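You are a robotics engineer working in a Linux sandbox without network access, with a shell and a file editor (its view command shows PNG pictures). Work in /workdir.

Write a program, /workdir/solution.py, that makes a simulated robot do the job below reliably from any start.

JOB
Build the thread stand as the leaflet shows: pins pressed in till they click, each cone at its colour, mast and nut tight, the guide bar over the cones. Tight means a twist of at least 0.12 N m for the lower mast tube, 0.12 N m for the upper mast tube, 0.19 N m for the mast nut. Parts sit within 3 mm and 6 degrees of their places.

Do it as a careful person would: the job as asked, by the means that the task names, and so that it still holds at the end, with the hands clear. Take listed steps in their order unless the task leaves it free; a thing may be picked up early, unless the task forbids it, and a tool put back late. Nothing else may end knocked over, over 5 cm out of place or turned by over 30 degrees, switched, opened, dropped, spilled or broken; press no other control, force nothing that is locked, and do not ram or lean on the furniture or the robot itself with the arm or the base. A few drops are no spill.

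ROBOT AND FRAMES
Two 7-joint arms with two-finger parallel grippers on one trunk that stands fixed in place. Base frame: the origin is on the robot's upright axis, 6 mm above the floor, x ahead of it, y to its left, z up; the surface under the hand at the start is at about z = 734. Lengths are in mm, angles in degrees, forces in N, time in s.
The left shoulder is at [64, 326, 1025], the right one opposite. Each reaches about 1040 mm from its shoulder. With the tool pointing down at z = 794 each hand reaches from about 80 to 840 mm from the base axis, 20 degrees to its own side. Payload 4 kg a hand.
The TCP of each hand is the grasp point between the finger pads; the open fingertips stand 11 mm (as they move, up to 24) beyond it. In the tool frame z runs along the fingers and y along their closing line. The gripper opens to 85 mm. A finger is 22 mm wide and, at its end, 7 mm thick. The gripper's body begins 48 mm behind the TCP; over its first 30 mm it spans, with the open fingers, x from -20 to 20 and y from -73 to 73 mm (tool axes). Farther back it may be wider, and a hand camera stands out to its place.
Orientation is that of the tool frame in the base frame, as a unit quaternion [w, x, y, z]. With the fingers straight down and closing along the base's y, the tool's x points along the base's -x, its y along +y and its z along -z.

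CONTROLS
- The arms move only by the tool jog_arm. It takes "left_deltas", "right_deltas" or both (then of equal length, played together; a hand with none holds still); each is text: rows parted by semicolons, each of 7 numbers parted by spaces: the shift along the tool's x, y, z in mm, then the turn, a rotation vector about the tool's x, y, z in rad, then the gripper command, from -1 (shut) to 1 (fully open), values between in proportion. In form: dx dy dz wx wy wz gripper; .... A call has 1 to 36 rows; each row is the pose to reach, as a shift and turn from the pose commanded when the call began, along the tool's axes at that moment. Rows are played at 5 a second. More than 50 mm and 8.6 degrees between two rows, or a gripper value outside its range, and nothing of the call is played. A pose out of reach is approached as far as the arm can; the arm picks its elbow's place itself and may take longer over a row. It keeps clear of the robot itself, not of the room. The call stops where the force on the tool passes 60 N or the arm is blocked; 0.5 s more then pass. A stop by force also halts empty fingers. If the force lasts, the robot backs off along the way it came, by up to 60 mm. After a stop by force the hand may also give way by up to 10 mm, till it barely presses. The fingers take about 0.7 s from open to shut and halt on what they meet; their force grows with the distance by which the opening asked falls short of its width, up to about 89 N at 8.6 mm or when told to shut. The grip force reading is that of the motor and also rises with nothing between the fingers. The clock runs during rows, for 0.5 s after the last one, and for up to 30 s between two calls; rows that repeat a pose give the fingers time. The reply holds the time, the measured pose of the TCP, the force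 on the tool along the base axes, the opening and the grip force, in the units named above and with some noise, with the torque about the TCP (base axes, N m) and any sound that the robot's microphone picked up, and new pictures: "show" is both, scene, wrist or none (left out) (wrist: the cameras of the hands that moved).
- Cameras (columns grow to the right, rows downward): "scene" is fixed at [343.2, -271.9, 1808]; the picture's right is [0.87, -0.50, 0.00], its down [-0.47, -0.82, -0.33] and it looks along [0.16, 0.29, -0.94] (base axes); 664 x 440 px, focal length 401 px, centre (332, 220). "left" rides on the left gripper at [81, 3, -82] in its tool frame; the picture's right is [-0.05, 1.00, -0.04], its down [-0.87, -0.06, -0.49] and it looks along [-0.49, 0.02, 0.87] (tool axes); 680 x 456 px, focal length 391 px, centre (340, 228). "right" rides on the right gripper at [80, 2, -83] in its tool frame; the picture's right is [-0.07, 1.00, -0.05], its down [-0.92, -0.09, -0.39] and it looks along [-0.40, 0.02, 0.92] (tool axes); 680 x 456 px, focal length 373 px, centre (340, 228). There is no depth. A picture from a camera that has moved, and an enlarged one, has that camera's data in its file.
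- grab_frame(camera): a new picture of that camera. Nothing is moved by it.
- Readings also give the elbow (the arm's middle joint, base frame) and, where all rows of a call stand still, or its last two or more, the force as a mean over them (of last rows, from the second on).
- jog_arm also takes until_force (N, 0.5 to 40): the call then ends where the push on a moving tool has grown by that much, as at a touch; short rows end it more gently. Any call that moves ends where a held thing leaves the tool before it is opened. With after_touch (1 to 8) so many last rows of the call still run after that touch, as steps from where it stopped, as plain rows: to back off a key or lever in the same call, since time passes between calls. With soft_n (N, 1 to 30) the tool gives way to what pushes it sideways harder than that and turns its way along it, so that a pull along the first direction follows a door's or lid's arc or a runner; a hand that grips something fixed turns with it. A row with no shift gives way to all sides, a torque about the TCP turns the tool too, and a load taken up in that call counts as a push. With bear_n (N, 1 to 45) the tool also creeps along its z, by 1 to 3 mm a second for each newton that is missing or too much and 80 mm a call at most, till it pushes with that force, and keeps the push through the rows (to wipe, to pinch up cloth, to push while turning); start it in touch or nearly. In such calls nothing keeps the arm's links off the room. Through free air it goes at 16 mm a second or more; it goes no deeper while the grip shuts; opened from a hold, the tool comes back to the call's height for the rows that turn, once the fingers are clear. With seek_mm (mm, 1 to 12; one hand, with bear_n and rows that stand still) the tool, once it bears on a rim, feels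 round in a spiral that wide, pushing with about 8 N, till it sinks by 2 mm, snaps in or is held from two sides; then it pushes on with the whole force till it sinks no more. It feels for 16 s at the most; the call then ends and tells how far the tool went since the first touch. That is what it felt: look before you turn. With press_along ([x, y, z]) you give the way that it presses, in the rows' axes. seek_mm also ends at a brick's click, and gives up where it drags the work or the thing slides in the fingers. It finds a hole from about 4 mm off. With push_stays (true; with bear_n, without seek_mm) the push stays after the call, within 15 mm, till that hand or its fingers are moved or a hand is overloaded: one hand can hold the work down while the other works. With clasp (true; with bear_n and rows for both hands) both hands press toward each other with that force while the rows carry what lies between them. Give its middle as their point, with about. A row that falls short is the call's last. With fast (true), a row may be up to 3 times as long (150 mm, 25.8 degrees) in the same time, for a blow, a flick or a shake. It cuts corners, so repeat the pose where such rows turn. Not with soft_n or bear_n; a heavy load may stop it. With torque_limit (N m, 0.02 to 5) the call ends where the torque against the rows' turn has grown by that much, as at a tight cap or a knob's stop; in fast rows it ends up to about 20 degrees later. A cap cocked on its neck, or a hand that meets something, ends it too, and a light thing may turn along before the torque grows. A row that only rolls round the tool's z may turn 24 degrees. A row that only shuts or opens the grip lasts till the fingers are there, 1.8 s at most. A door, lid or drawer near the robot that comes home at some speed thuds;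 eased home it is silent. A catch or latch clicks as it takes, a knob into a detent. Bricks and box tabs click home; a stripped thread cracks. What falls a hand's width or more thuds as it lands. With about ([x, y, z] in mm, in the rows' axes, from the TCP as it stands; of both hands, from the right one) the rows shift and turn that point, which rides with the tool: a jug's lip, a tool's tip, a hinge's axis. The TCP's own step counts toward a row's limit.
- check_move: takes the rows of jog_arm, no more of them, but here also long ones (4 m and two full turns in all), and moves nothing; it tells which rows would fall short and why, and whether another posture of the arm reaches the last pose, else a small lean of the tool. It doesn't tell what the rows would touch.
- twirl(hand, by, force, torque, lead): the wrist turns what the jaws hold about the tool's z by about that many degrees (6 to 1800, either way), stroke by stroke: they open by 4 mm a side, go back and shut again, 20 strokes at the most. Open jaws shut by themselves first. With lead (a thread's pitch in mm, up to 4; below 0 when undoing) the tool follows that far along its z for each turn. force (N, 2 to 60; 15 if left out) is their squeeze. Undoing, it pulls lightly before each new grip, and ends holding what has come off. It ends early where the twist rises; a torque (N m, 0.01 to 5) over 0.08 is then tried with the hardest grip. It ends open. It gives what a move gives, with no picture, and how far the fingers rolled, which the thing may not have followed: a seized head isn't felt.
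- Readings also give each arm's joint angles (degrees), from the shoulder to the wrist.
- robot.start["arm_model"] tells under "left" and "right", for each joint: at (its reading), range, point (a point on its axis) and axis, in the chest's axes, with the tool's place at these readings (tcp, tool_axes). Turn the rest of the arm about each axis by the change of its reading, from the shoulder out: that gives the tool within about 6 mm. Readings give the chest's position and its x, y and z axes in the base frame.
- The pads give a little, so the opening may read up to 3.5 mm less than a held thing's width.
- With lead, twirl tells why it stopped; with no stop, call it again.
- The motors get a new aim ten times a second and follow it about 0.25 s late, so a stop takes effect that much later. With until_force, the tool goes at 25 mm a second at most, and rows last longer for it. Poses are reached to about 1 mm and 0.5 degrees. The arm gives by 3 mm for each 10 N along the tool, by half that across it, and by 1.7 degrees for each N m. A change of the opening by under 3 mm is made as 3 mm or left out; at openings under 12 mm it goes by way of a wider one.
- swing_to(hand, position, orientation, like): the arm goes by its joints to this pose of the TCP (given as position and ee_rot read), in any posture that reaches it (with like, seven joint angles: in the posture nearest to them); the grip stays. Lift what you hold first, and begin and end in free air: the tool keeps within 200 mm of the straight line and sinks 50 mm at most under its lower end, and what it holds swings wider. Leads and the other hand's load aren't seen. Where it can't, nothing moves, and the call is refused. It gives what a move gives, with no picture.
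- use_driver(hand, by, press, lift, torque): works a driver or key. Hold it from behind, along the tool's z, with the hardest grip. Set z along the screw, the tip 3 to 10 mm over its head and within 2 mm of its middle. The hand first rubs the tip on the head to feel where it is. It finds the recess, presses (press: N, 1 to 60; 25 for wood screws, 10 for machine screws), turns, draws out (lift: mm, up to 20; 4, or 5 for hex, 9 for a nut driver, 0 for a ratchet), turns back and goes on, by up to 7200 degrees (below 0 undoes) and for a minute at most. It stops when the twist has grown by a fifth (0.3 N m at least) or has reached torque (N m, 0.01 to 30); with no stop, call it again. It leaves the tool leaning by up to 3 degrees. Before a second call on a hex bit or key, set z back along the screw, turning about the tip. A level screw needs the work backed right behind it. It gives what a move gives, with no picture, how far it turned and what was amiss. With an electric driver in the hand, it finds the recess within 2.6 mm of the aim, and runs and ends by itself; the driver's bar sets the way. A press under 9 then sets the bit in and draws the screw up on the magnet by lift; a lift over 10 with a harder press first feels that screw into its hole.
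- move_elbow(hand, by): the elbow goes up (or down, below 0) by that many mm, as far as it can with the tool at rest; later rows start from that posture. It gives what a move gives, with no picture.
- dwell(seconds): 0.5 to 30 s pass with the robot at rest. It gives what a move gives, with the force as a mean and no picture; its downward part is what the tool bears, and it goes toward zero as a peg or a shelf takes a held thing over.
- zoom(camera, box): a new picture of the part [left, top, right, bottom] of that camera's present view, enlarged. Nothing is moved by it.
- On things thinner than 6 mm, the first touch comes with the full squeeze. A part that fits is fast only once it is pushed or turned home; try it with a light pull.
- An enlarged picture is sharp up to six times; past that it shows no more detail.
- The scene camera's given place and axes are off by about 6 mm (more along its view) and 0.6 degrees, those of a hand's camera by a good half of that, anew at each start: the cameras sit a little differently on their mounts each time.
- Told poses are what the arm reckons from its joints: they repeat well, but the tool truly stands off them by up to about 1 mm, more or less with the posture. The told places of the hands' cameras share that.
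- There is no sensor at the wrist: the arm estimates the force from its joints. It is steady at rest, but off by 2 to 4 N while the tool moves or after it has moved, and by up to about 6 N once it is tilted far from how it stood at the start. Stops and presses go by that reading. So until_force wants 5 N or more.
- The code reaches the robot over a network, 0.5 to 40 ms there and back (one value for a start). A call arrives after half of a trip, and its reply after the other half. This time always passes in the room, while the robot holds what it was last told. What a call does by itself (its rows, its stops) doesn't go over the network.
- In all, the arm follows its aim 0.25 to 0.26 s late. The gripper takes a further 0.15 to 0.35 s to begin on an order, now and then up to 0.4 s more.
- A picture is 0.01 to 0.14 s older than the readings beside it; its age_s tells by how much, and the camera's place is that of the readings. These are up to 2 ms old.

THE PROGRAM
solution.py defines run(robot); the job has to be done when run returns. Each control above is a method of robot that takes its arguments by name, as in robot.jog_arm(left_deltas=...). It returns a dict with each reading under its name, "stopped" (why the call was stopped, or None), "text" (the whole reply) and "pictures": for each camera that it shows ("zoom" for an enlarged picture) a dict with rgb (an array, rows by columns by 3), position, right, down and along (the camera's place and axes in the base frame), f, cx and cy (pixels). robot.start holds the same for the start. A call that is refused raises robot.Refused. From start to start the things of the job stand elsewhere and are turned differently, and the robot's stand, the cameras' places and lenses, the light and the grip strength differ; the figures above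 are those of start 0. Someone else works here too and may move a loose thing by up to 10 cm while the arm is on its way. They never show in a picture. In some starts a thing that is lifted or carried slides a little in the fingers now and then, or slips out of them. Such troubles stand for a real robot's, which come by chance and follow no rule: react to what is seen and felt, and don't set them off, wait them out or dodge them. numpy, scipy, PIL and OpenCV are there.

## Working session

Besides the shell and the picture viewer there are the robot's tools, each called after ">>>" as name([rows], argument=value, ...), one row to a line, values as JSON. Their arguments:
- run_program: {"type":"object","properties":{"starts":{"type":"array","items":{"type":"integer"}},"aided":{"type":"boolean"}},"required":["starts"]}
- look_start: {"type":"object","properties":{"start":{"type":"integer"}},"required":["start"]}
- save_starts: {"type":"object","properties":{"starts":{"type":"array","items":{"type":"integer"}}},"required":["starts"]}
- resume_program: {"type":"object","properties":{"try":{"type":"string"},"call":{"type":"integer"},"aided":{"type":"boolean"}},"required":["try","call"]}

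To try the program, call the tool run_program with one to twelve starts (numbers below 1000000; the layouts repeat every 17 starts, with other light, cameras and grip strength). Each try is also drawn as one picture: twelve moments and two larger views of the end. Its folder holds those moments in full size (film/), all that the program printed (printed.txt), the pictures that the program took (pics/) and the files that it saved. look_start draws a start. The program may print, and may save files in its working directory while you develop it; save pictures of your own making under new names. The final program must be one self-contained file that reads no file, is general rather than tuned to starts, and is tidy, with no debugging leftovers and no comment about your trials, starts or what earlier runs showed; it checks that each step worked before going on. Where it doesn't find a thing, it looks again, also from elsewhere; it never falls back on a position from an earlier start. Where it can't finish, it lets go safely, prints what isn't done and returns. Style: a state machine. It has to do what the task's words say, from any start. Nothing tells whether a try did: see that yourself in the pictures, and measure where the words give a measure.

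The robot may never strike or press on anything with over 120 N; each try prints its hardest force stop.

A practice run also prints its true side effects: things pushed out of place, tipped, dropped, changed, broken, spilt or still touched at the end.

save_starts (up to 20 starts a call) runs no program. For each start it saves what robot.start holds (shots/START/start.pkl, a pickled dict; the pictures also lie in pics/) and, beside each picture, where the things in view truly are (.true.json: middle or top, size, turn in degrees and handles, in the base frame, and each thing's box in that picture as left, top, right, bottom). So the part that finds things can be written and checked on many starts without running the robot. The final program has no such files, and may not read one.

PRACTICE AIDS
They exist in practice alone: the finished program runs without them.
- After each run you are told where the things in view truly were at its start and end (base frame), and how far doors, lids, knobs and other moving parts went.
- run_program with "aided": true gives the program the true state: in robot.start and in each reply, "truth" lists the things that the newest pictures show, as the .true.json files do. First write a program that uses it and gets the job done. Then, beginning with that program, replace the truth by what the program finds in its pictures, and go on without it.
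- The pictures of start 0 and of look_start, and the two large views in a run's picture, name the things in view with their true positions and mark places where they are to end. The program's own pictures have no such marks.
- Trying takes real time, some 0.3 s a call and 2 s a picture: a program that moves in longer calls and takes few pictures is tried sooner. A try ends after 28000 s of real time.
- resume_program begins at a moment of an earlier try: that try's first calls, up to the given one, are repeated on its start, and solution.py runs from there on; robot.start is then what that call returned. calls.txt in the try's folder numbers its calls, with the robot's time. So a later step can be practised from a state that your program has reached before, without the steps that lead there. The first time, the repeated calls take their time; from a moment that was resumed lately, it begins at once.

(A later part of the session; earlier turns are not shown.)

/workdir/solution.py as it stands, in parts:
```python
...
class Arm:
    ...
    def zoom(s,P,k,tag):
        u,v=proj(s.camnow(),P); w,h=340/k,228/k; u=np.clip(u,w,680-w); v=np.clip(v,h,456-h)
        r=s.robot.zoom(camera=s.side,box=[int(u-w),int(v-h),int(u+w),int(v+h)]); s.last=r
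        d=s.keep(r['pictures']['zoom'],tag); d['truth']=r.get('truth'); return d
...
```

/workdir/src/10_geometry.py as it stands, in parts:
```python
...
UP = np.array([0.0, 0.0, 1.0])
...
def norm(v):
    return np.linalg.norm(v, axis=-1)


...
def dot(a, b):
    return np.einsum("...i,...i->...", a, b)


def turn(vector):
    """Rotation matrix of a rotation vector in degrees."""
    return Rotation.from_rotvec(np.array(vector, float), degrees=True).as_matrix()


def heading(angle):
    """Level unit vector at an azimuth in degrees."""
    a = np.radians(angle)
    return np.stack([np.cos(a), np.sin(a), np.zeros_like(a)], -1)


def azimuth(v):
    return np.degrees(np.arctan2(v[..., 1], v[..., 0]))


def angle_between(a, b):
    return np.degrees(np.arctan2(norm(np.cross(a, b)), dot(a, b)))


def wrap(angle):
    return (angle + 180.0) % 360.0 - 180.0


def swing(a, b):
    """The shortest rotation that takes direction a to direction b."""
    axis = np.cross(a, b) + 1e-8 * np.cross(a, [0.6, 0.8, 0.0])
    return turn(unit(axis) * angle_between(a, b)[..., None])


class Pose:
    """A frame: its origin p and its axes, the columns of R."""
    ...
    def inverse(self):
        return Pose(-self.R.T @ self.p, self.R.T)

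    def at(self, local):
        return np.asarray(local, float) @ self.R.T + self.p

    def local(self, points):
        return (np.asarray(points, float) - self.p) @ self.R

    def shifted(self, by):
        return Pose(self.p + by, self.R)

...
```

View /workdir/v/a.png

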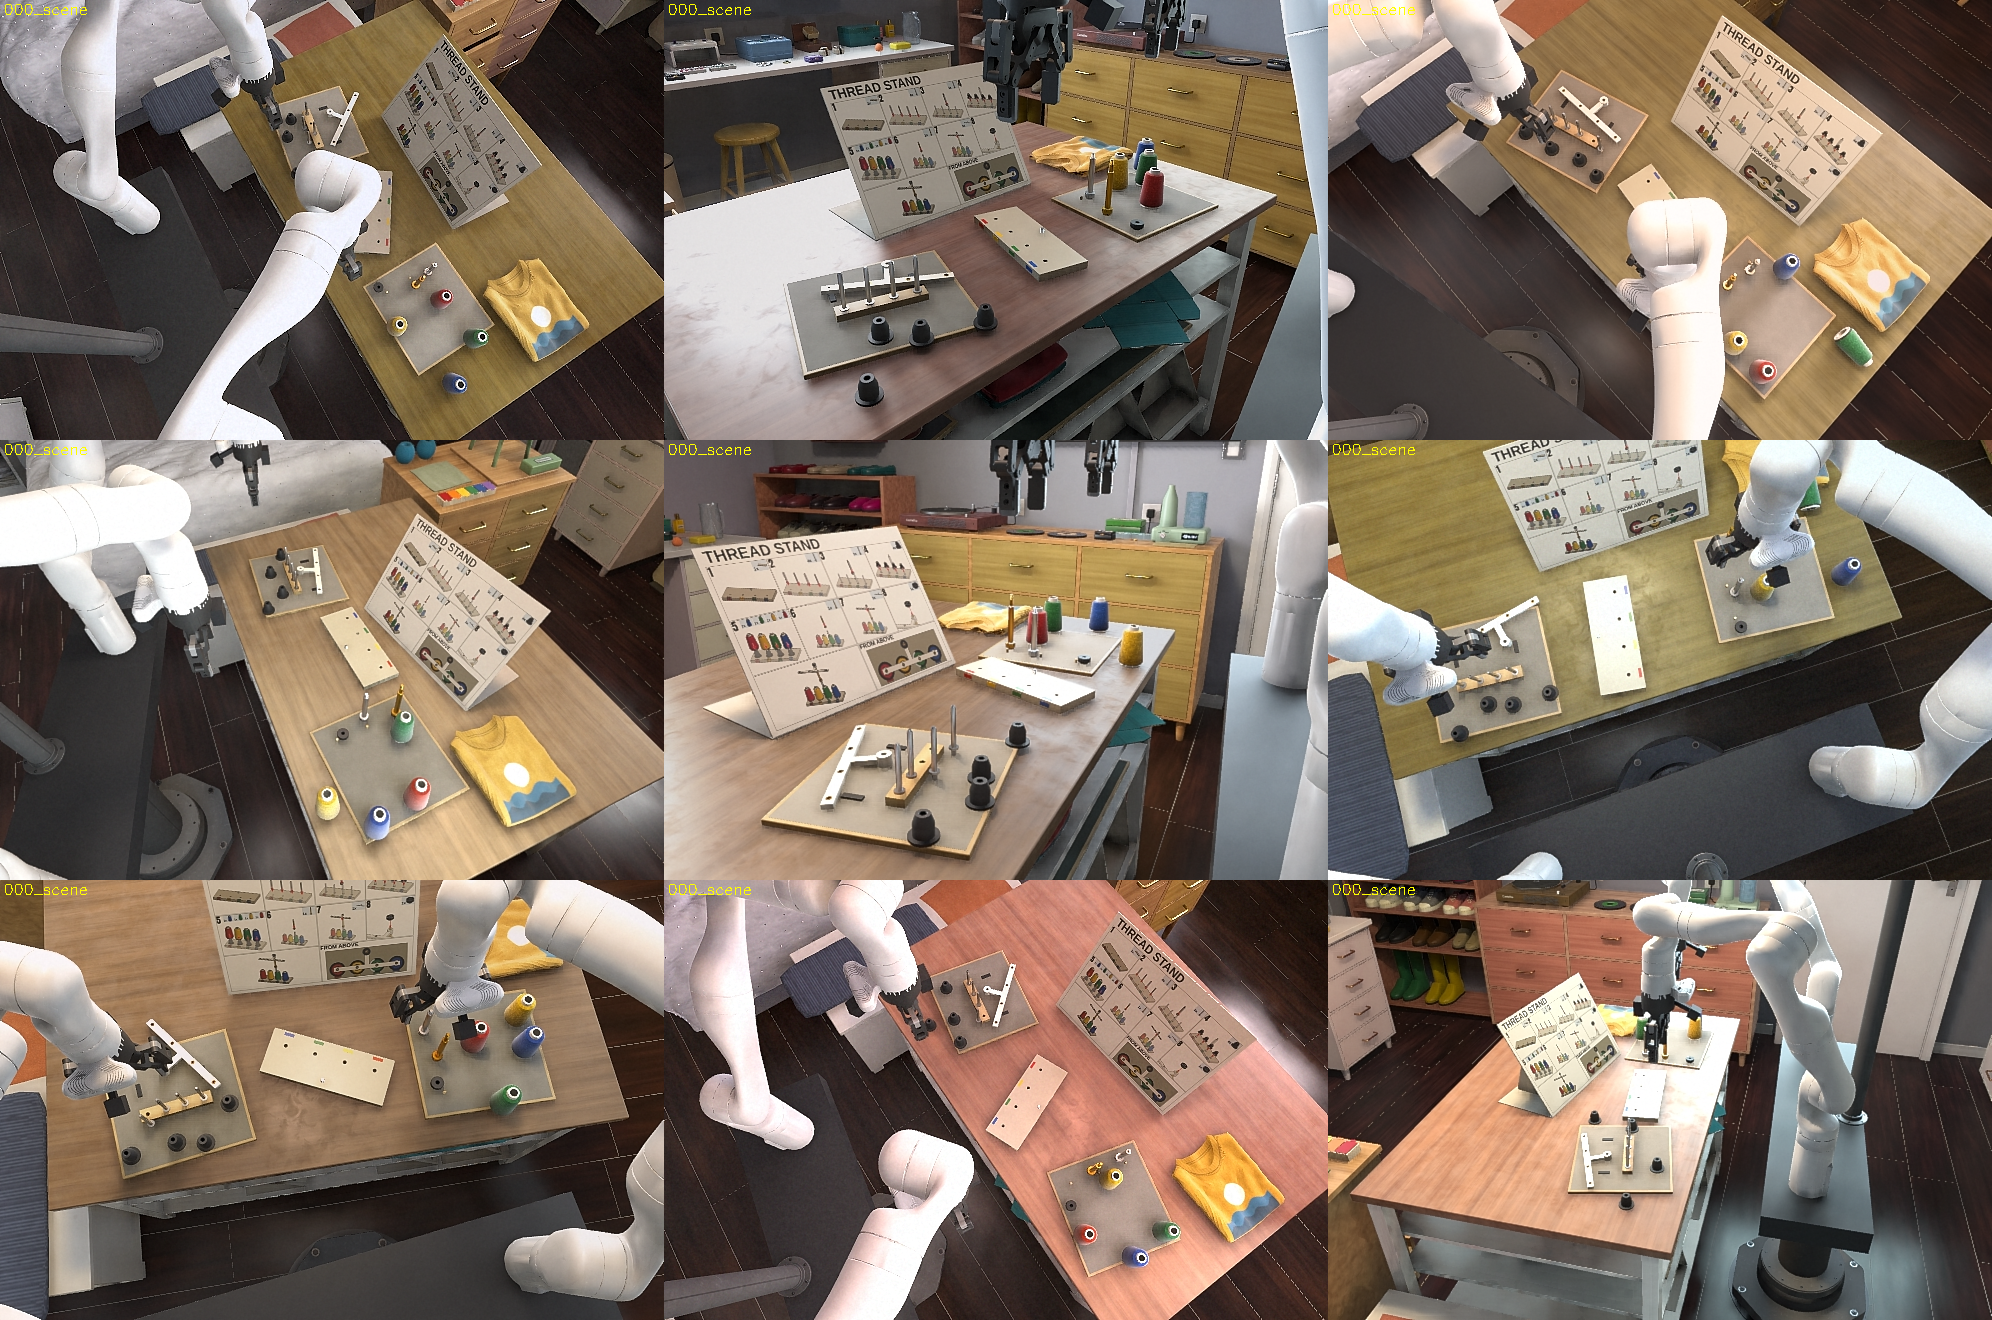

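View /workdir/v/b.png

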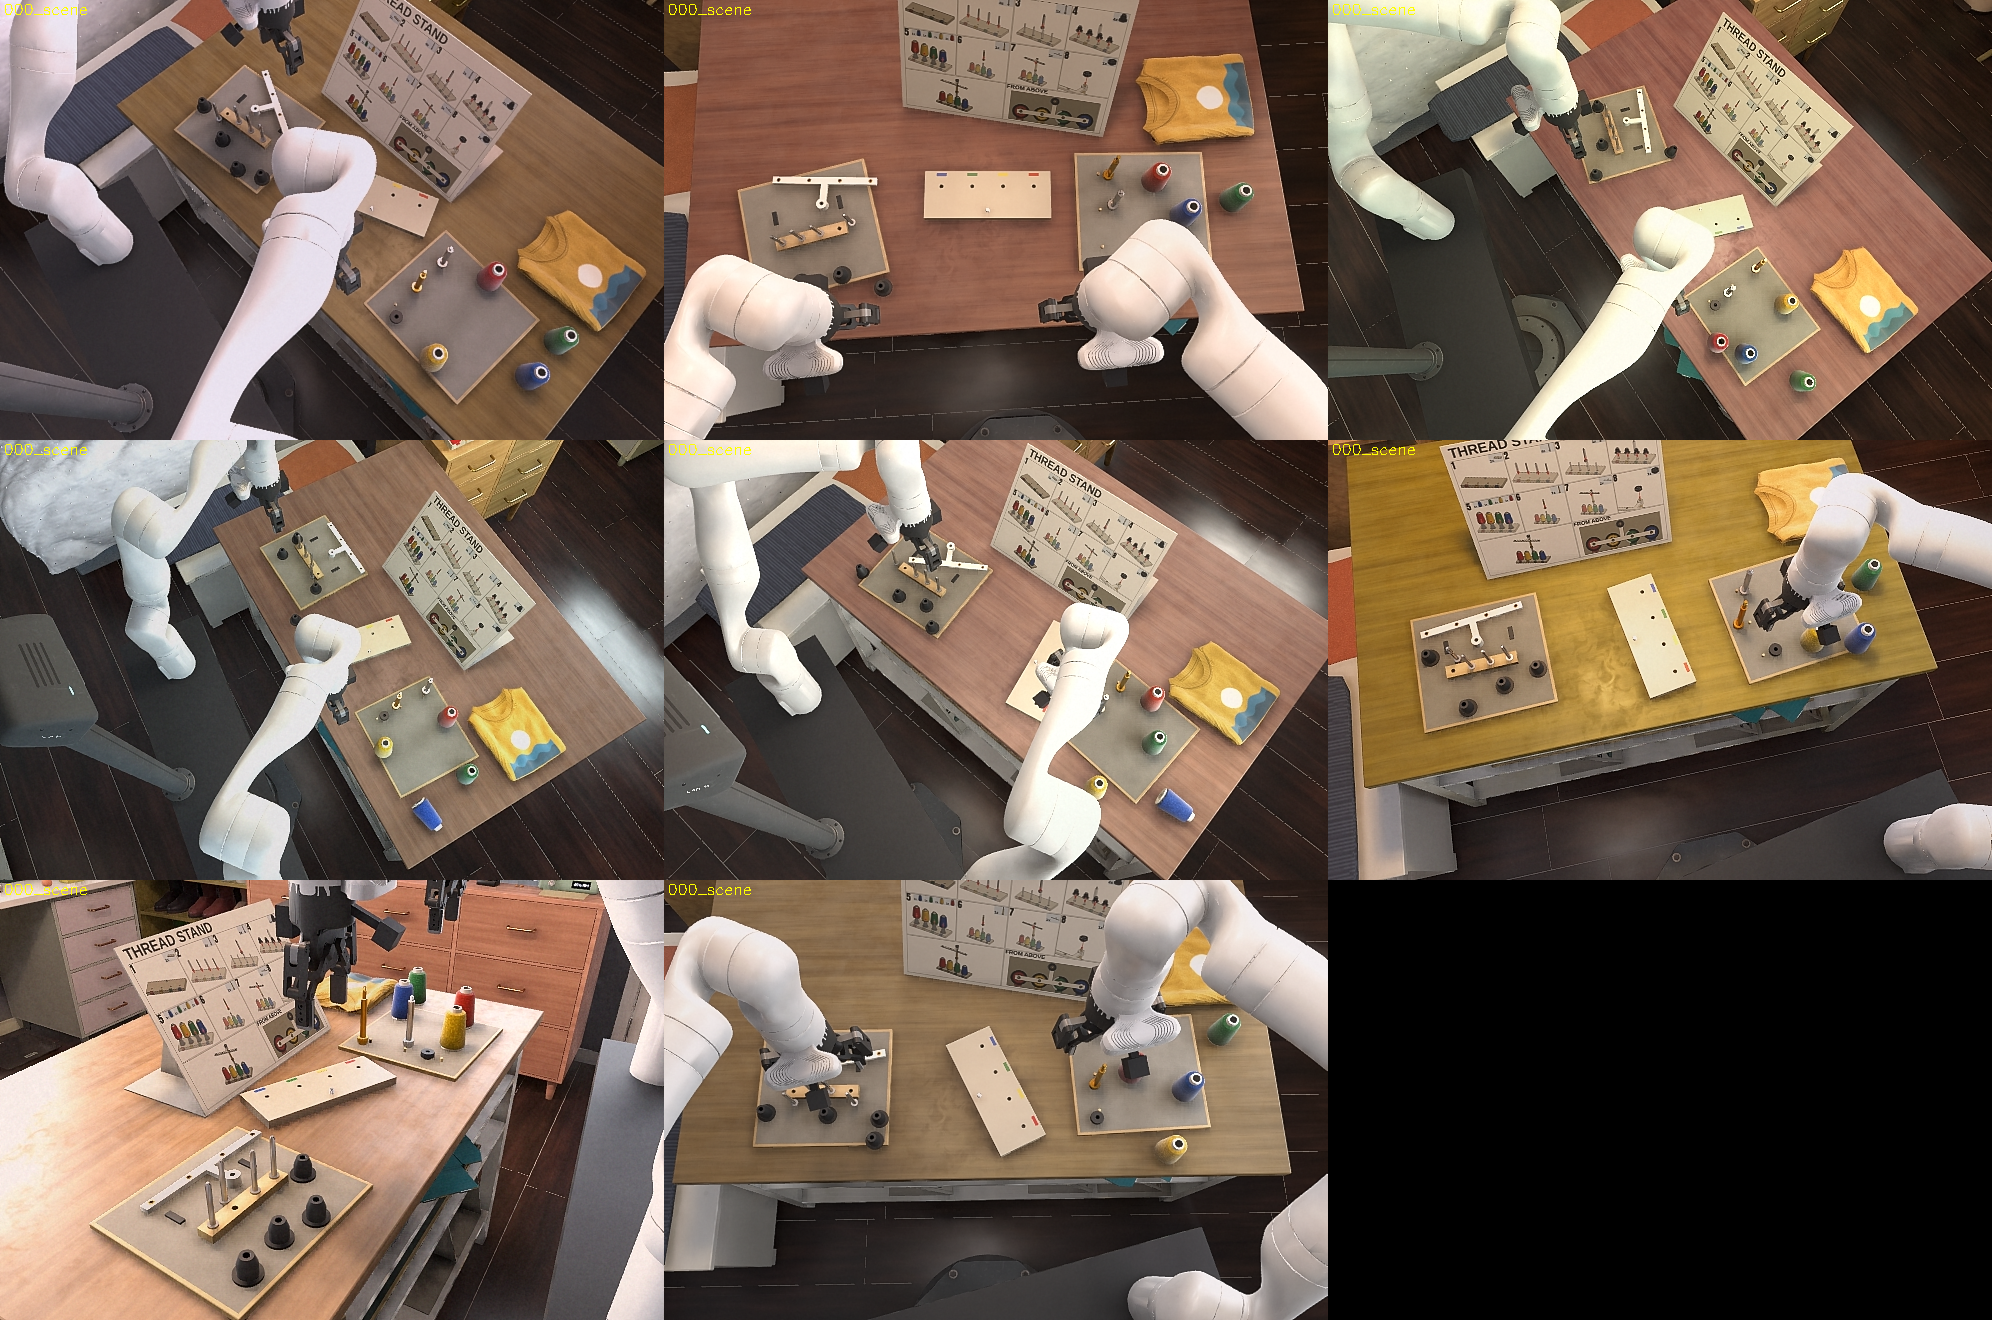

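View /workdir/v/c.png

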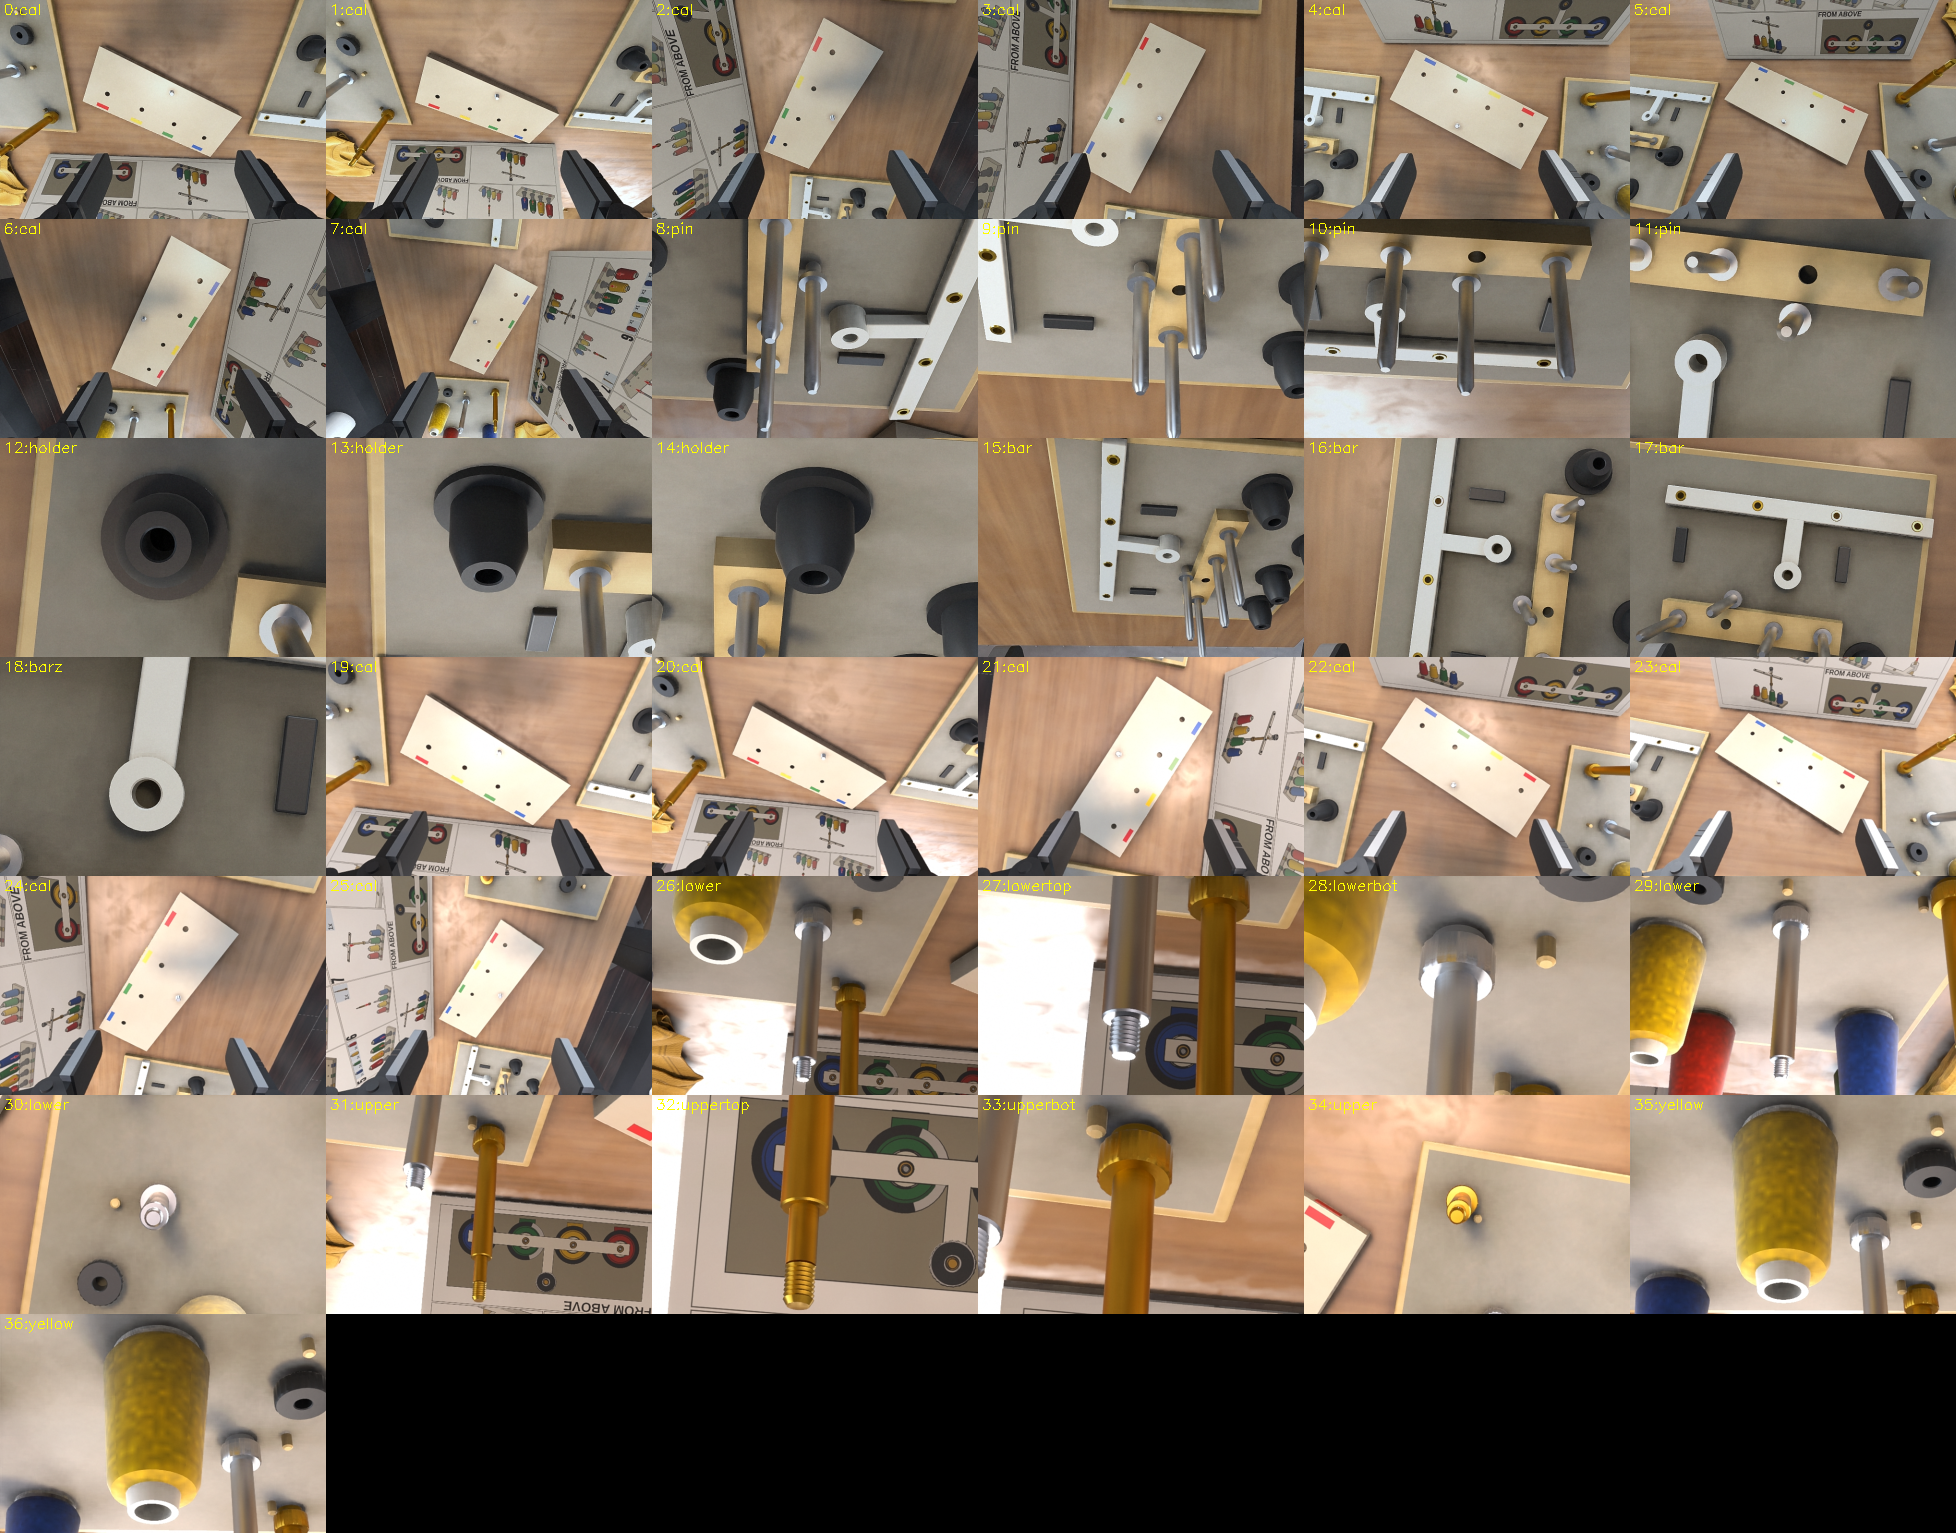

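```bash
cd /workdir && python3 -c "
import pickle,numpy as np
np.set_printoptions(precision=1,suppress=True,linewidth=200)
s=pickle.load(open('shots/0/start.pkl','rb'))
print(s.keys())
for k in('left','right'):
    m=s['arm_model'][k]
    print(k,m if not isinstance(m,dict) else '')
    if isinstance(m,dict):
        for a,b in m.items(): print(' ',a,b)
print(s['text'][-600:])
for i in range(17):
    s=pickle.load(open(f'shots/{i}/start.pkl','rb'))
    print(i,*[np.array(s[k]).round().astype(int).tolist() for k in('left_position','left_joint angles','left_elbow','right_position','right_joint angles','chest position')])
"; grep -h -i -A4 "check" runs/00[367]*/printed.txt | cut -c1-400 | head -30; grep -h "joints allow" runs/*/printed.txt | cut -c1-200| head -5
```

```text
dict_keys(['stopped', 'text', 'time_s', 'left_position', 'left_ee_rot', 'left_wrist_force', 'left_moment', 'left_width', 'left_grip_force', 'left_joint angles', 'left_elbow', 'right_position', 'right_ee_rot', 'right_wrist_force', 'right_moment', 'right_width', 'right_grip_force', 'right_joint angles', 'right_elbow', 'chest position', 'chest axes', 'pictures', 'arm_model'])
left 
  at [138.17, -47.69, 80.43, 90.11, 47.28, 96.93, 125.24]
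  range [[-175.0, 175.0], [-126.0, 126.0], [-175.0, 175.0], [2.0, 145.0], [-175.0, 175.0], [-117.0, 117.0], [-175.0, 175.0]]
  point [[60.0, 330.0, -128.4], [63.6, 326.0, 0.0], [183.8, 425.0, 141.6], [295.8, 526.7, 287.9], [411.5, 355.8, 317.9], [472.0, 269.9, 330.7], [472.0, 269.6, 163.3]]
  axis [[0.0, 0.0, -1.0], [0.6669, -0.7451, 0.0], [0.5511, 0.4932, 0.6731], [0.6054, 0.3188, -0.7293], [0.5732, -0.8104, 0.1216], [0.8164, 0.5775, 0.0], [0.0006, -0.0008, -1.0]]
  slides [False, False, False, False, False, False, False]
  tcp [472.1, 269.5, 21.2]
  tool_axes [[-1.0, -0.0006, -0.0006], [-0.0006, 1.0, -0.0008], [0.0006, -0.0008, -1.0]]
right 
  at [14.93, 22.73, -24.64, 79.71, 9.43, 79.56, 140.41]
  range [[-175.0, 175.0], [-126.0, 126.0], [-175.0, 175.0], [2.0, 145.0], [-175.0, 175.0], [-117.0, 117.0], [-175.0, 175.0]]
  point [[60.0, -330.0, -128.4], [61.4, -335.2, 0.0], [141.6, -320.4, 194.0], [216.2, -294.5, 389.1], [370.4, -158.9, 352.5], [450.6, -92.4, 333.3], [450.5, -92.2, 165.9]]
  axis [[0.0, 0.0, 1.0], [-0.2576, 0.9662, 0.0], [-0.3733, -0.0995, -0.9224], [-0.6058, 0.7792, 0.1611], [-0.758, -0.6267, 0.1808], [-0.6372, 0.7707, 0.0], [-0.0004, -0.0003, 1.0]]
  slides [False, False, False, False, False, False, False]
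  tcp [450.6, -92.2, 23.8]
  tool_axes [[-1.0, 0.0001, -0.0004], [0.0001, 1.0, 0.0003], [0.0004, 0.0003, -1.0]]
.0, 0.0, 1.0, 0.0]
left_wrist_force: [0.0, 0.0, 0.0]
left_moment: [0.0, 0.0, 0.0]
left_width: 85.1
left_grip_force: 0.0
left_joint angles: [138.2, -47.7, 80.4, 90.1, 47.3, 96.9, 125.2]
left_elbow: [296.0, 527.1, 1312.9]
right_position: [450.7, -92.3, 1048.5]
right_ee_rot: [0.0, 0.0, 1.0, 0.0]
right_wrist_force: [0.0, 0.0, 0.0]
right_moment: [0.0, 0.0, 0.0]
right_width: 85.1
right_grip_force: 0.0
right_joint angles: [14.9, 22.7, -24.6, 79.7, 9.4, 79.6, 140.4]
right_elbow: [215.9, -294.9, 1414.1]
chest position: [-0.1, -0.1, 1024.8]
chest axes: [[1.0, 0.0, 0.0], [0.0, 1.0, 0.0], [0.0, 0.0, 1.0]]
0 [472, 269, 1046] [138, -48, 80, 90, 47, 97, 125] [296, 527, 1313] [451, -92, 1048] [15, 23, -25, 80, 9, 80, 140] [0, 0, 1025]
1 [443, 125, 1077] [8, 19, -29, 80, 9, 83, 143] [196, 317, 1423] [446, -310, 1080] [-48, 30, -82, 87, 30, 89, 146] [0, 0, 1025]
2 [540, 61, 1077] [20, 36, -20, 53, 12, 93, 144] [291, 251, 1368] [440, -319, 1061] [-51, 34, -88, 91, 34, 88, 142] [0, 0, 1025]
3 [490, 572, 1010] [-6, 29, 38, 79, -18, 77, -135] [267, 360, 1390] [376, 9, 1025] [47, 22, 0, 83, 0, 75, 133] [0, 0, 1025]
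4 [417, 194, 1087] [-30, 24, -75, 87, 23, 87, 135] [200, 421, 1411] [416, -195, 1089] [-27, 20, -66, 87, 18, 85, 140] [0, 0, 1025]
5 [470, 272, 1057] [-39, 41, -89, 86, 41, 93, 132] [263, 507, 1348] [487, -241, 1049] [-28, 30, -65, 83, 28, 84, 143] [0, 0, 1025]
6 [523, 259, 1020] [-22, 31, -50, 81, 24, 79, 151] [256, 416, 1387] [494, -229, 1042] [-24, 31, -62, 82, 27, 82, 142] [0, 0, 1025]
7 [444, 313, 1086] [128, -44, 75, 90, 43, 100, 131] [244, 549, 1334] [375, -26, 1043] [40, 18, -5, 85, 2, 77, 135] [0, 0, 1025]
8 [443, 315, 1067] [-50, 32, -85, 90, 31, 88, 145] [190, 502, 1387] [510, -187, 1026] [-8, 29, -42, 79, 20, 79, 146] [0, 0, 1025]
9 [529, 346, 1030] [-41, 49, -87, 79, 49, 95, 141] [288, 545, 1306] [373, -46, 1039] [36, 17, -8, 88, 2, 75, 136] [0, 0, 1025]
10 [476, 263, 1011] [-27, 26, -53, 91, 21, 74, 151] [215, 416, 1406] [448, -102, 1076] [14, 21, -24, 77, 8, 84, 143] [0, 0, 1025]
11 [472, 269, 1022] [-27, 24, -52, 90, 19, 75, 153] [205, 413, 1411] [536, -92, 992] [11, 36, -28, 71, 16, 77, 142] [0, 0, 1025]
12 [441, 446, 1092] [31, 18, 66, 86, -16, 86, -144] [182, 269, 1423] [372, -50, 1086] [35, 15, -8, 82, 2, 83, 136] [0, 0, 1025]
13 [439, 321, 1075] [-51, 26, -78, 89, 25, 85, 152] [165, 474, 1406] [536, -90, 988] [11, 36, -28, 71, 17, 77, 141] [0, 0, 1025]
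14 [383, 676, 1013] [-51, 24, -6, 82, 3, 74, -135] [164, 467, 1409] [494, -227, 1005] [-26, 36, -67, 87, 33, 79, 136] [0, 0, 1025]
15 [495, 225, 999] [-23, 33, -59, 88, 29, 76, 141] [262, 424, 1382] [446, -113, 1038] [6, 23, -34, 84, 13, 77, 139] [0, 0, 1025]
16 [534, 97, 1020] [11, 34, -29, 68, 16, 82, 142] [291, 293, 1374] [455, -296, 1075] [-44, 30, -80, 86, 30, 88, 145] [0, 0, 1025]
     ["left joints allow a turn about the tool's z of: [70.0, -350.0]"]
     ["left joints allow a turn about the tool's z of: [70.0, -350.0]"]
     ["left joints allow a turn about the tool's z of: [70.0, -350.0]"]
     ["left joints allow a turn about the tool's z of: [30.0, -360.0]"]
     ["right joints allow a turn about the tool's z of: [330.0, -90.0]"]
```

```bash
cd /workdir
python3 - <<'EOF'
import json
t=json.load(open('/workdir/shots/3/pics/000_scene.true.json'))
print(t.keys())
for x in t['things']: print({k:v for k,v in x.items() if k not in('box',)})
EOF
grep -A1 -E "^(over|touch|bear)" runs/009_start15/printed.txt | cut -c1-170 | head -40; ls runs/009_start15 runs/009_start15/pics | head -20; head -c 600 runs/009_start15/calls.txt; df -h /workdir | tail -1
```

```text
dict_keys(['time_s', 'things'])
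{'name': 'thread stand base', 'centre': [714.0, 194.0, 763.0], 'size': [265.0, 102.0, 27.0], 'yaw': 106.0, 'tilt': 0, 'foot_top_z': [750.0, 777.0]}
{'name': 'cone holder', 'centre': [541.0, 606.0, 774.0], 'size': [37.0, 37.0, 31.0], 'yaw': -119.0, 'tilt': 0, 'foot_top_z': [759.0, 790.0]}
{'name': 'red thread cone', 'centre': [749.0, -239.0, 802.0], 'size': [52.0, 49.0, 86.0], 'yaw': 50.0, 'tilt': 0, 'foot_top_z': [759.0, 845.0]}
{'name': 'cone holder', 'centre': [502.0, 523.0, 774.0], 'size': [37.0, 37.0, 31.0], 'yaw': -68.0, 'tilt': 0, 'foot_top_z': [759.0, 790.0]}
{'name': 'yellow thread cone', 'centre': [566.0, -225.0, 793.0], 'size': [52.0, 49.0, 86.0], 'yaw': 116.0, 'tilt': 0, 'foot_top_z': [750.0, 836.0]}
{'name': 'cone holder', 'centre': [531.0, 427.0, 774.0], 'size': [37.0, 37.0, 31.0], 'yaw': 158.0, 'tilt': 0, 'foot_top_z': [759.0, 790.0]}
{'name': 'green thread cone', 'centre': [760.0, -87.0, 802.0], 'size': [52.0, 49.0, 86.0], 'yaw': 142.0, 'tilt': 0, 'foot_top_z': [759.0, 845.0]}
{'name': 'cone holder', 'centre': [484.0, 367.0, 774.0], 'size': [37.0, 37.0, 31.0], 'yaw': -56.0, 'tilt': 0, 'foot_top_z': [759.0, 790.0]}
{'name': 'blue thread cone', 'centre': [656.0, -281.0, 802.0], 'size': [52.0, 49.0, 86.0], 'yaw': -70.0, 'tilt': 0, 'foot_top_z': [759.0, 845.0]}
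{'name': 'thread guide bar', 'centre': [621.0, 519.0, 766.0], 'size': [220.0, 72.0, 16.0], 'yaw': 86.0, 'tilt': 2, 'foot_top_z': [755.0, 778.0]}
{'name': 'spool pin', 'centre': [557.0, 553.0, 799.0], 'size': [15.0, 15.0, 78.0], 'yaw': 1.0, 'tilt': 0, 'foot_top_z': [760.0, 838.0]}
{'name': 'spool pin', 'centre': [563.0, 514.0, 799.0], 'size': [15.0, 15.0, 78.0], 'yaw': 8.0, 'tilt': 0, 'foot_top_z': [760.0, 838.0]}
{'name': 'spool pin', 'centre': [569.0, 475.0, 799.0], 'size': [15.0, 15.0, 78.0], 'yaw': -176.0, 'tilt': 0, 'foot_top_z': [760.0, 838.0]}
{'name': 'spool pin', 'centre': [575.0, 436.0, 799.0], 'size': [15.0, 15.0, 78.0], 'yaw': 8.0, 'tilt': 0, 'foot_top_z': [760.0, 838.0]}
{'name': 'lower mast tube', 'centre': [683.0, -31.0, 813.0], 'size': [23.0, 23.0, 108.0], 'yaw': 51.0, 'tilt': 0, 'foot_top_z': [759.0, 867.0]}
{'name': 'upper mast tube', 'centre': [761.0, -32.0, 821.0], 'size': [23.0, 23.0, 125.0], 'yaw': -75.0, 'tilt': 0, 'foot_top_z': [759.0, 883.0]}
over left t=38.6 rt=59 p=[595.1 109.4 828.4] w=8.0 gf=71.4 F=[-0.1 -1.  -0.1] M=[ 0.21 -0.08 -0.11] q=[  1.4  56.2 -44.3  73.1  39.5  65.9 131.6] el=[407.0, 328.9, 1261.8
touch left t=40.7 rt=63 p=[594.8 108.6 821.4] w=8.0 gf=71.6 F=[ 0.4 -0.7 -2.6] M=[ 0.12 -0.06  0.23] q=[  1.5  56.7 -44.   73.5  39.8  65.1 131.3] el=[408.9, 328.0, 1258.
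     ["stopped in row 7 (left hand): the force on the tool changed by as much as was asked; the commanded pose now lies on the row's line, as far along as the tool got"]
--
bear20 left t=42.4 rt=66 p=[594.8 108.3 819.7] w=8.0 gf=71.7 F=[-5.4  2.7 19.7] M=[0.27 0.26 0.03] q=[  1.8  56.9 -43.8  73.2  39.9  65.1 131.3] el=[409.9, 326.1, 1258.0]
[ 0.01 -0.42 -6.1 ]
--
bear32 left t=44.1 rt=71 p=[595.3 108.3 815.4] w=8.0 gf=71.6 F=[-10.2   6.2  32.2] M=[0.23 0.38 0.22] q=[  1.8  57.4 -43.6  73.3  40.   64.7 131.2] el=[412.0, 326.0, 1254
     ['heard: snap']
--
bear45 left t=45.8 rt=76 p=[595.3 108.3 815.4] w=8.0 gf=71.6 F=[-13.2   7.1  44.8] M=[0.3  0.48 0.2 ] q=[  1.8  57.3 -43.6  73.4  40.1  64.5 131.2] el=[411.9, 326.1, 1256
[  0.51  -0.42 -10.4 ]
--
over left t=69.3 rt=116 p=[566.3  48.7 828.3] w=7.6 gf=71.9 F=[ 0.3 -0.4  0.2] M=[ 0.16 -0.09  0.01] q=[ 18.3  43.7 -29.1  99.4  65.5  38.3  90.1] el=[336.0, 244.9, 1331.
touch left t=71.3 rt=120 p=[565.7  48.1 823.5] w=7.6 gf=71.1 F=[ 0.1 -0.2  3.3] M=[0.2  0.18 0.11] q=[ 18.5  43.8 -28.4 100.3  66.9  36.8  88.8] el=[336.0, 244.2, 1330.9]
     ["stopped in row 7 (left hand): the force on the tool changed by as much as was asked; the commanded pose now lies on the row's line, as far along as the tool got"]
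--
bear20 left t=73.0 rt=124 p=[565.6  48.  819.3] w=7.6 gf=71.9 F=[-5.8  3.1 20.4] M=[0.4  0.31 0.1 ] q=[ 19.1  44.3 -27.9 100.3  67.6  36.6  88. ] el=[337.8, 241.1, 1327.9
[-0.36  0.09 -5.56]
--
bear32 left t=74.8 rt=128 p=[565.6  47.9 814.1] w=7.6 gf=71.7 F=[-8.7  4.5 28.1] M=[0.46 0.35 0.04] q=[ 19.5  44.7 -27.1 100.6  68.5  35.9  87. ] el=[339.0, 238.2, 1326.1
     ['heard: snap']
--
bear45 left t=76.5 rt=133 p=[565.6  47.8 814.1] w=7.6 gf=71.1 F=[-12.8   8.   44.5] M=[0.54 0.57 0.08] q=[ 19.7  44.6 -26.9 100.6  68.7  35.7  86.5] el=[339.1, 236.8, 132
[ -0.36  -0.11 -10.76]
--
touch right t=105.5 rt=177 p=[508.3  38.7 852.8] w=12.9 gf=71.3 F=[-0.1 -1.   1.6] M=[ 0.22  0.13 -0.14] q=[ 28.6  48.7 -21.4  71.7  18.   62.9  38.5] el=[339.1, -184.1, 
     ["stopped in row 9 (right hand): the force on the tool changed by as much as was asked; the commanded pose now lies on the row's line, as far along as the tool got"]
runs/009_start15:
calls.txt
film
film.png
log.pkl
pics
printed.txt
solution.py

runs/009_start15/pics:
000_left.json
000_left.png
000_right.json
000_right.png
000_scene.json
000_scene.png
012_left.json
012_left.png
014_left.json
014_left.png
1 2.4 s jog_arm
2 3.7 s jog_arm
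3 6.3 s jog_arm
4 7.7 s jog_arm
5 9.3 s jog_arm
6 10.0 s jog_arm
7 10.9 s jog_arm
8 12.2 s jog_arm
9 13.1 s jog_arm
10 13.2 s grab_frame
11 15.3 s jog_arm
12 15.3 s grab_frame
13 16.4 s jog_arm
14 17.5 s jog_arm
15 17.5 s grab_frame
16 19.1 s jog_arm
17 20.5 s jog_arm
18 20.5 s grab_frame
19 21.7 s jog_arm
20 24.0 s jog_arm
21 25.7 s jog_arm
22 26.6 s jog_arm
23 27.3 s jog_arm
24 28.2 s jog_arm
25 28.2 s grab_frame
26 29.6 s jog_arm
27 30.4 s jog_arm
28 30.5 s grab_frame
29 32.2 s jog_arm
30 32.2 s grab_frame
31 34.2 s jog_arm
32 36.1 s jog_arm
33 37.0 s jog_arm/dev/vda        252G  1.9G   80G   3% /
```

```bash
cd /workdir && cat > src/40_arm.py <<'EOF'

# -------------------------------------------------------------------- arms

UPPER_ARM, FOREARM, WRIST = 420.8, 314.4, 309.6
OPEN = 85.0


class Setback(Exception):
    """A step did not work and has to be tried anew."""


def tool_axes(yaw, lean=(0, 0, 0)):
    """The tool pointing down, its camera toward yaw, then leant by a turn."""
    return turn(lean) @ turn(np.multiply.outer(yaw, UP)) @ np.diag([1.0, -1.0, -1.0])


class Arm:
    def __init__(self, robot, side):
        self.robot, self.side = robot, side
        self.sign = 1 if side == "left" else -1
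        self.shoulder = robot.start["chest position"] + np.array([60, 330 * self.sign, 0])
        self.read(robot.start)
        self.aim, self.opening = self.pose, OPEN
        picture = robot.start["pictures"][side]
        self.lens = self.pose.inverse() * camera_pose(picture)
        self.lens_error = np.zeros(6)
        self.focal, self.middle = picture["f"], np.array([picture["cx"], picture["cy"]])

    def read(self, reply):
        def reading(name):
            return np.array(reply[f"{self.side}_{name}"], float)

        R = Rotation.from_quat(np.roll(reading("ee_rot"), -1)).as_matrix()
        self.pose = Pose(reading("position"), R)
        self.width, self.force = float(reading("width")), reading("wrist_force")
        return reply

    def posture(self, p, R):
        """Stretch of the arm, bend and roll of its wrist, with the elbow up."""
        span = p - WRIST * R[..., 2] - self.shoulder
        stretch = norm(span)
        cosine = (FOREARM**2 + stretch**2 - UPPER_ARM**2) / (2 * FOREARM * stretch)
        rise = (np.arcsin(span[..., 2] / stretch) - np.arccos(np.clip(cosine, -1, 1)))[..., None]
        forearm = heading(azimuth(span)) * np.cos(rise) + UP * np.sin(rise)
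        roll = np.degrees(np.arctan2(dot(forearm, R[..., 1]), dot(forearm, R[..., 0])))
        return stretch, angle_between(forearm, R[..., 2]), roll

    def strain(self, p, R):
        """0 for an easy pose of the tool, 1 at the limits of the joints."""
        stretch, bend, roll = self.posture(p, R)
        return np.max([(stretch - 660) / 62, (320 - stretch) / 50, (bend - 98) / 16,
                       (30 - bend) / 18, (abs(roll) - 120) / 42, 0 * roll], axis=0)

    def course(self, stops, step=48.0, angle=8.2):
        """Poses, a row apart, that lead through the stops and ease into each."""
        def coordinates(pose):
            lean = Rotation.from_matrix(swing(-UP, pose.axis)).as_rotvec(degrees=True)
            near = azimuth(pose.p - self.shoulder) + self.posture(pose.p, pose.R)[2]
            return np.r_[pose.p, lean, near + wrap(azimuth(turn(-lean) @ pose.R[:, 0]) - near)]

        poses = []
        for a, b in itertools.pairwise(map(coordinates, stops)):
            move = b - a
            rows = max(norm(move[:3]) / step, (norm(move[3:6]) + abs(move[6])) / angle)
            if rows > 1e-3:
                speeds = np.r_[0.6, np.ones(int(np.ceil(max(rows - 1.35, 0)))), 0.6, 0.15]
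                for c in a + np.outer(np.cumsum(speeds) / speeds.sum(), move):
                    poses.append(Pose(c[:3], tool_axes(c[6], c[3:6])))
        return poses + stops[-1:]

    def deltas(self, poses):
        rows = []
        for pose in poses:
            step = self.aim.inverse() * pose
            row = [*step.p, *Rotation.from_matrix(step.R).as_rotvec(), 2 * self.opening / OPEN - 1]
            rows.append(" ".join(f"{value:.5f}" for value in row))
        return {f"{self.side}_deltas": ";".join(rows)}

    def jog(self, poses, **options):
        reply = self.read(self.robot.jog_arm(**self.deltas(poses), **options))
        self.aim = self.pose if reply["stopped"] or "bear_n" in options else poses[-1]
        return reply

    def move(self, *stops, step=48.0, brisk=False):
        poses = self.course([self.aim, *stops], step, 16.0 if brisk else 8.2)
        while poses:
            count = 1
            while (count < min(36, len(poses))
                   and angle_between(poses[count].R[:, 0], self.aim.R[:, 0]) < 160):
                count += 1
            stopped = self.jog(poses[:count], **({"fast": True} if brisk else {}))["stopped"]
            if stopped:
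                raise Setback(f"the {self.side} arm stopped: {stopped}")
            poses = poses[count:]

    def unfold(self, pose):
        """Goes to a pose in free air by the joints, and ends with the elbow up."""
        _, bend, roll = self.posture(pose.p, pose.R)
        like = [-self.sign * azimuth(pose.p - WRIST * pose.axis - self.shoulder),
                25, 0, 75, 0, bend, -self.sign * roll]
        self.read(self.robot.swing_to(
            hand=self.side, position=pose.p.tolist(), like=[float(a) for a in like],
            orientation=np.roll(Rotation.from_matrix(pose.R).as_quat(), 1).tolist()))
        self.aim = self.pose

    def viewpoint(self, target, yaw, slant, distance):
        """The tool's pose from which its camera looks at a point."""
        pitch = angle_between(self.lens.axis, UP)
        R = tool_axes(yaw, heading(yaw + 90.0) * (slant - pitch))
        return Pose(target - R @ self.lens.at(UP * distance), R)

    def snap(self, target=None, zoom=1.0):
        """A picture of the hand's camera, enlarged round the target if asked."""
        if zoom <= 1.2:
            return View(self, self.robot.grab_frame(camera=self.side)["pictures"][self.side])
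        ray = (self.pose * self.lens).local(target)
        half = self.middle / min(zoom, 6)
        spot = np.clip(self.middle + self.focal * ray[:2] / ray[2], half, 2 * self.middle - half)
        box = np.r_[spot - half, spot + half].astype(int).tolist()
        return View(self, self.robot.zoom(camera=self.side, box=box)["pictures"]["zoom"])

EOF
sed -i '1i import itertools\n' src/10_geometry.py
cat > dev/rec.py <<'EOF'

# ---- recorder (development only)
import pickle as _pk, time as _tm, traceback as _tb
def _pack(r):
    r=dict(r); r['pictures']={k:{**{a:b for a,b in p.items() if a!='rgb'},'png':cv2.imencode('.png',np.ascontiguousarray(p['rgb']))[1]} for k,p in (r.get('pictures') or {}).items()}; return r
class _Rec:
    def __init__(s,robot): s._r=robot; s.Refused=robot.Refused; s.start=robot.start; s.log=[('start',{},_pack(robot.start),0)]; s.t0=_tm.time()
    def __getattr__(s,name):
        def call(**kw):
            t=_tm.time()
            try: r=getattr(s._r,name)(**kw)
            except s.Refused as e: s.log.append((name,kw,str(e),0)); raise
            s.log.append((name,kw,_pack(r),_tm.time()-t)); return r
        return call
_run=run
def run(robot):
    global print
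    import builtins
    np.set_printoptions(precision=2,suppress=True,linewidth=200)
    r=_Rec(robot)
    print=lambda *a,**k: builtins.print(f'[{len(r.log)-1} {_tm.time()-r.t0:.0f}s]',*a,**k)
    try: _run(r)
    finally: _pk.dump(r.log,open('calls.pkl','wb'))
EOF
cat > dev/s1.py <<'EOF'
def camera_pose(p): return Pose(p['position'],Rotation.from_matrix(np.stack([p['right'],p['down'],p['along']],1)).as_matrix())
class View:
    def __init__(s,a,p): pass
def tour(a):
    ys=(520,290,60) if a.sign>0 else (-580,-320,-60)
    for k,spin in enumerate((130,0,-130)):
        for y in ys[::(-1)**k]:
            T=np.array([555,y,745.]); az=azimuth(T-a.shoulder)
            c=[a.viewpoint(T,az+spin*a.sign+d,sl,370) for sl in(25,18,32,10) for d in(0,15,-15,30,-30)]
            yield next((p for p in c if a.strain(p.p,p.R)<.9),None) or min(c,key=lambda p:a.strain(p.p,p.R))
def run(robot):
    A=[Arm(robot,s) for s in('left','right')]
    def show(a,t):
        r=[l for l in robot.log if l[0] in('jog_arm','swing_to','dwell')][-1][2]
        print(t,a.side,r['time_s'],a.pose.p,a.pose.p-a.aim.p,Rotation.from_matrix(a.aim.R.T@a.pose.R).as_rotvec(degrees=True),np.round(r[a.side+'_joint angles']),np.round(a.posture(a.aim.p,a.aim.R)))
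    for a in A[::-1]:
        p=next(tour(a))
        try: a.unfold(p); print(a.pose.p-p.p); show(a,'unfold')
        except robot.Refused as e: print(e)
    for a in A:
        P=list(tour(a))
        for p in P:
            a.move(p,brisk=True); show(a,'view'); a.snap()
        b=[x for l in robot.log if not isinstance(l[2],str) and l[2].get('truth') for x in (l[2]['truth']['things'] if isinstance(l[2]['truth'],dict) else l[2]['truth']) if 'base' in x['name']][-1]
        T=np.array(b['centre'],float)
        for yaw in(-100*a.sign,100*a.sign):
            c=[a.viewpoint(T,yaw+d,sl,260) for sl in(25,15,35,5,45) for d in(0,20,-20,40,-40) if abs(yaw+d)>=80]; c=[p for p in c if a.strain(p.p,p.R)<.95]
            if c: a.move(c[0],brisk=True); show(a,'base'); a.snap()
        if a.sign>0:
            a.read(robot.dwell(seconds=.5)); show(a,'dwell')
            for q in (P[0],P[0].shifted([500,0,0])):
                t=_tm.time(); r=robot.check_move(**a.deltas(a.course([a.aim,q],200,60))); print(_tm.time()-t,{k:v for k,v in r.items() if k!='truth'})
            a.move(P[0],brisk=True)
EOF
cat src/10_geometry.py src/40_arm.py dev/s1.py dev/rec.py > solution.py
```

```text
(no output)
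```

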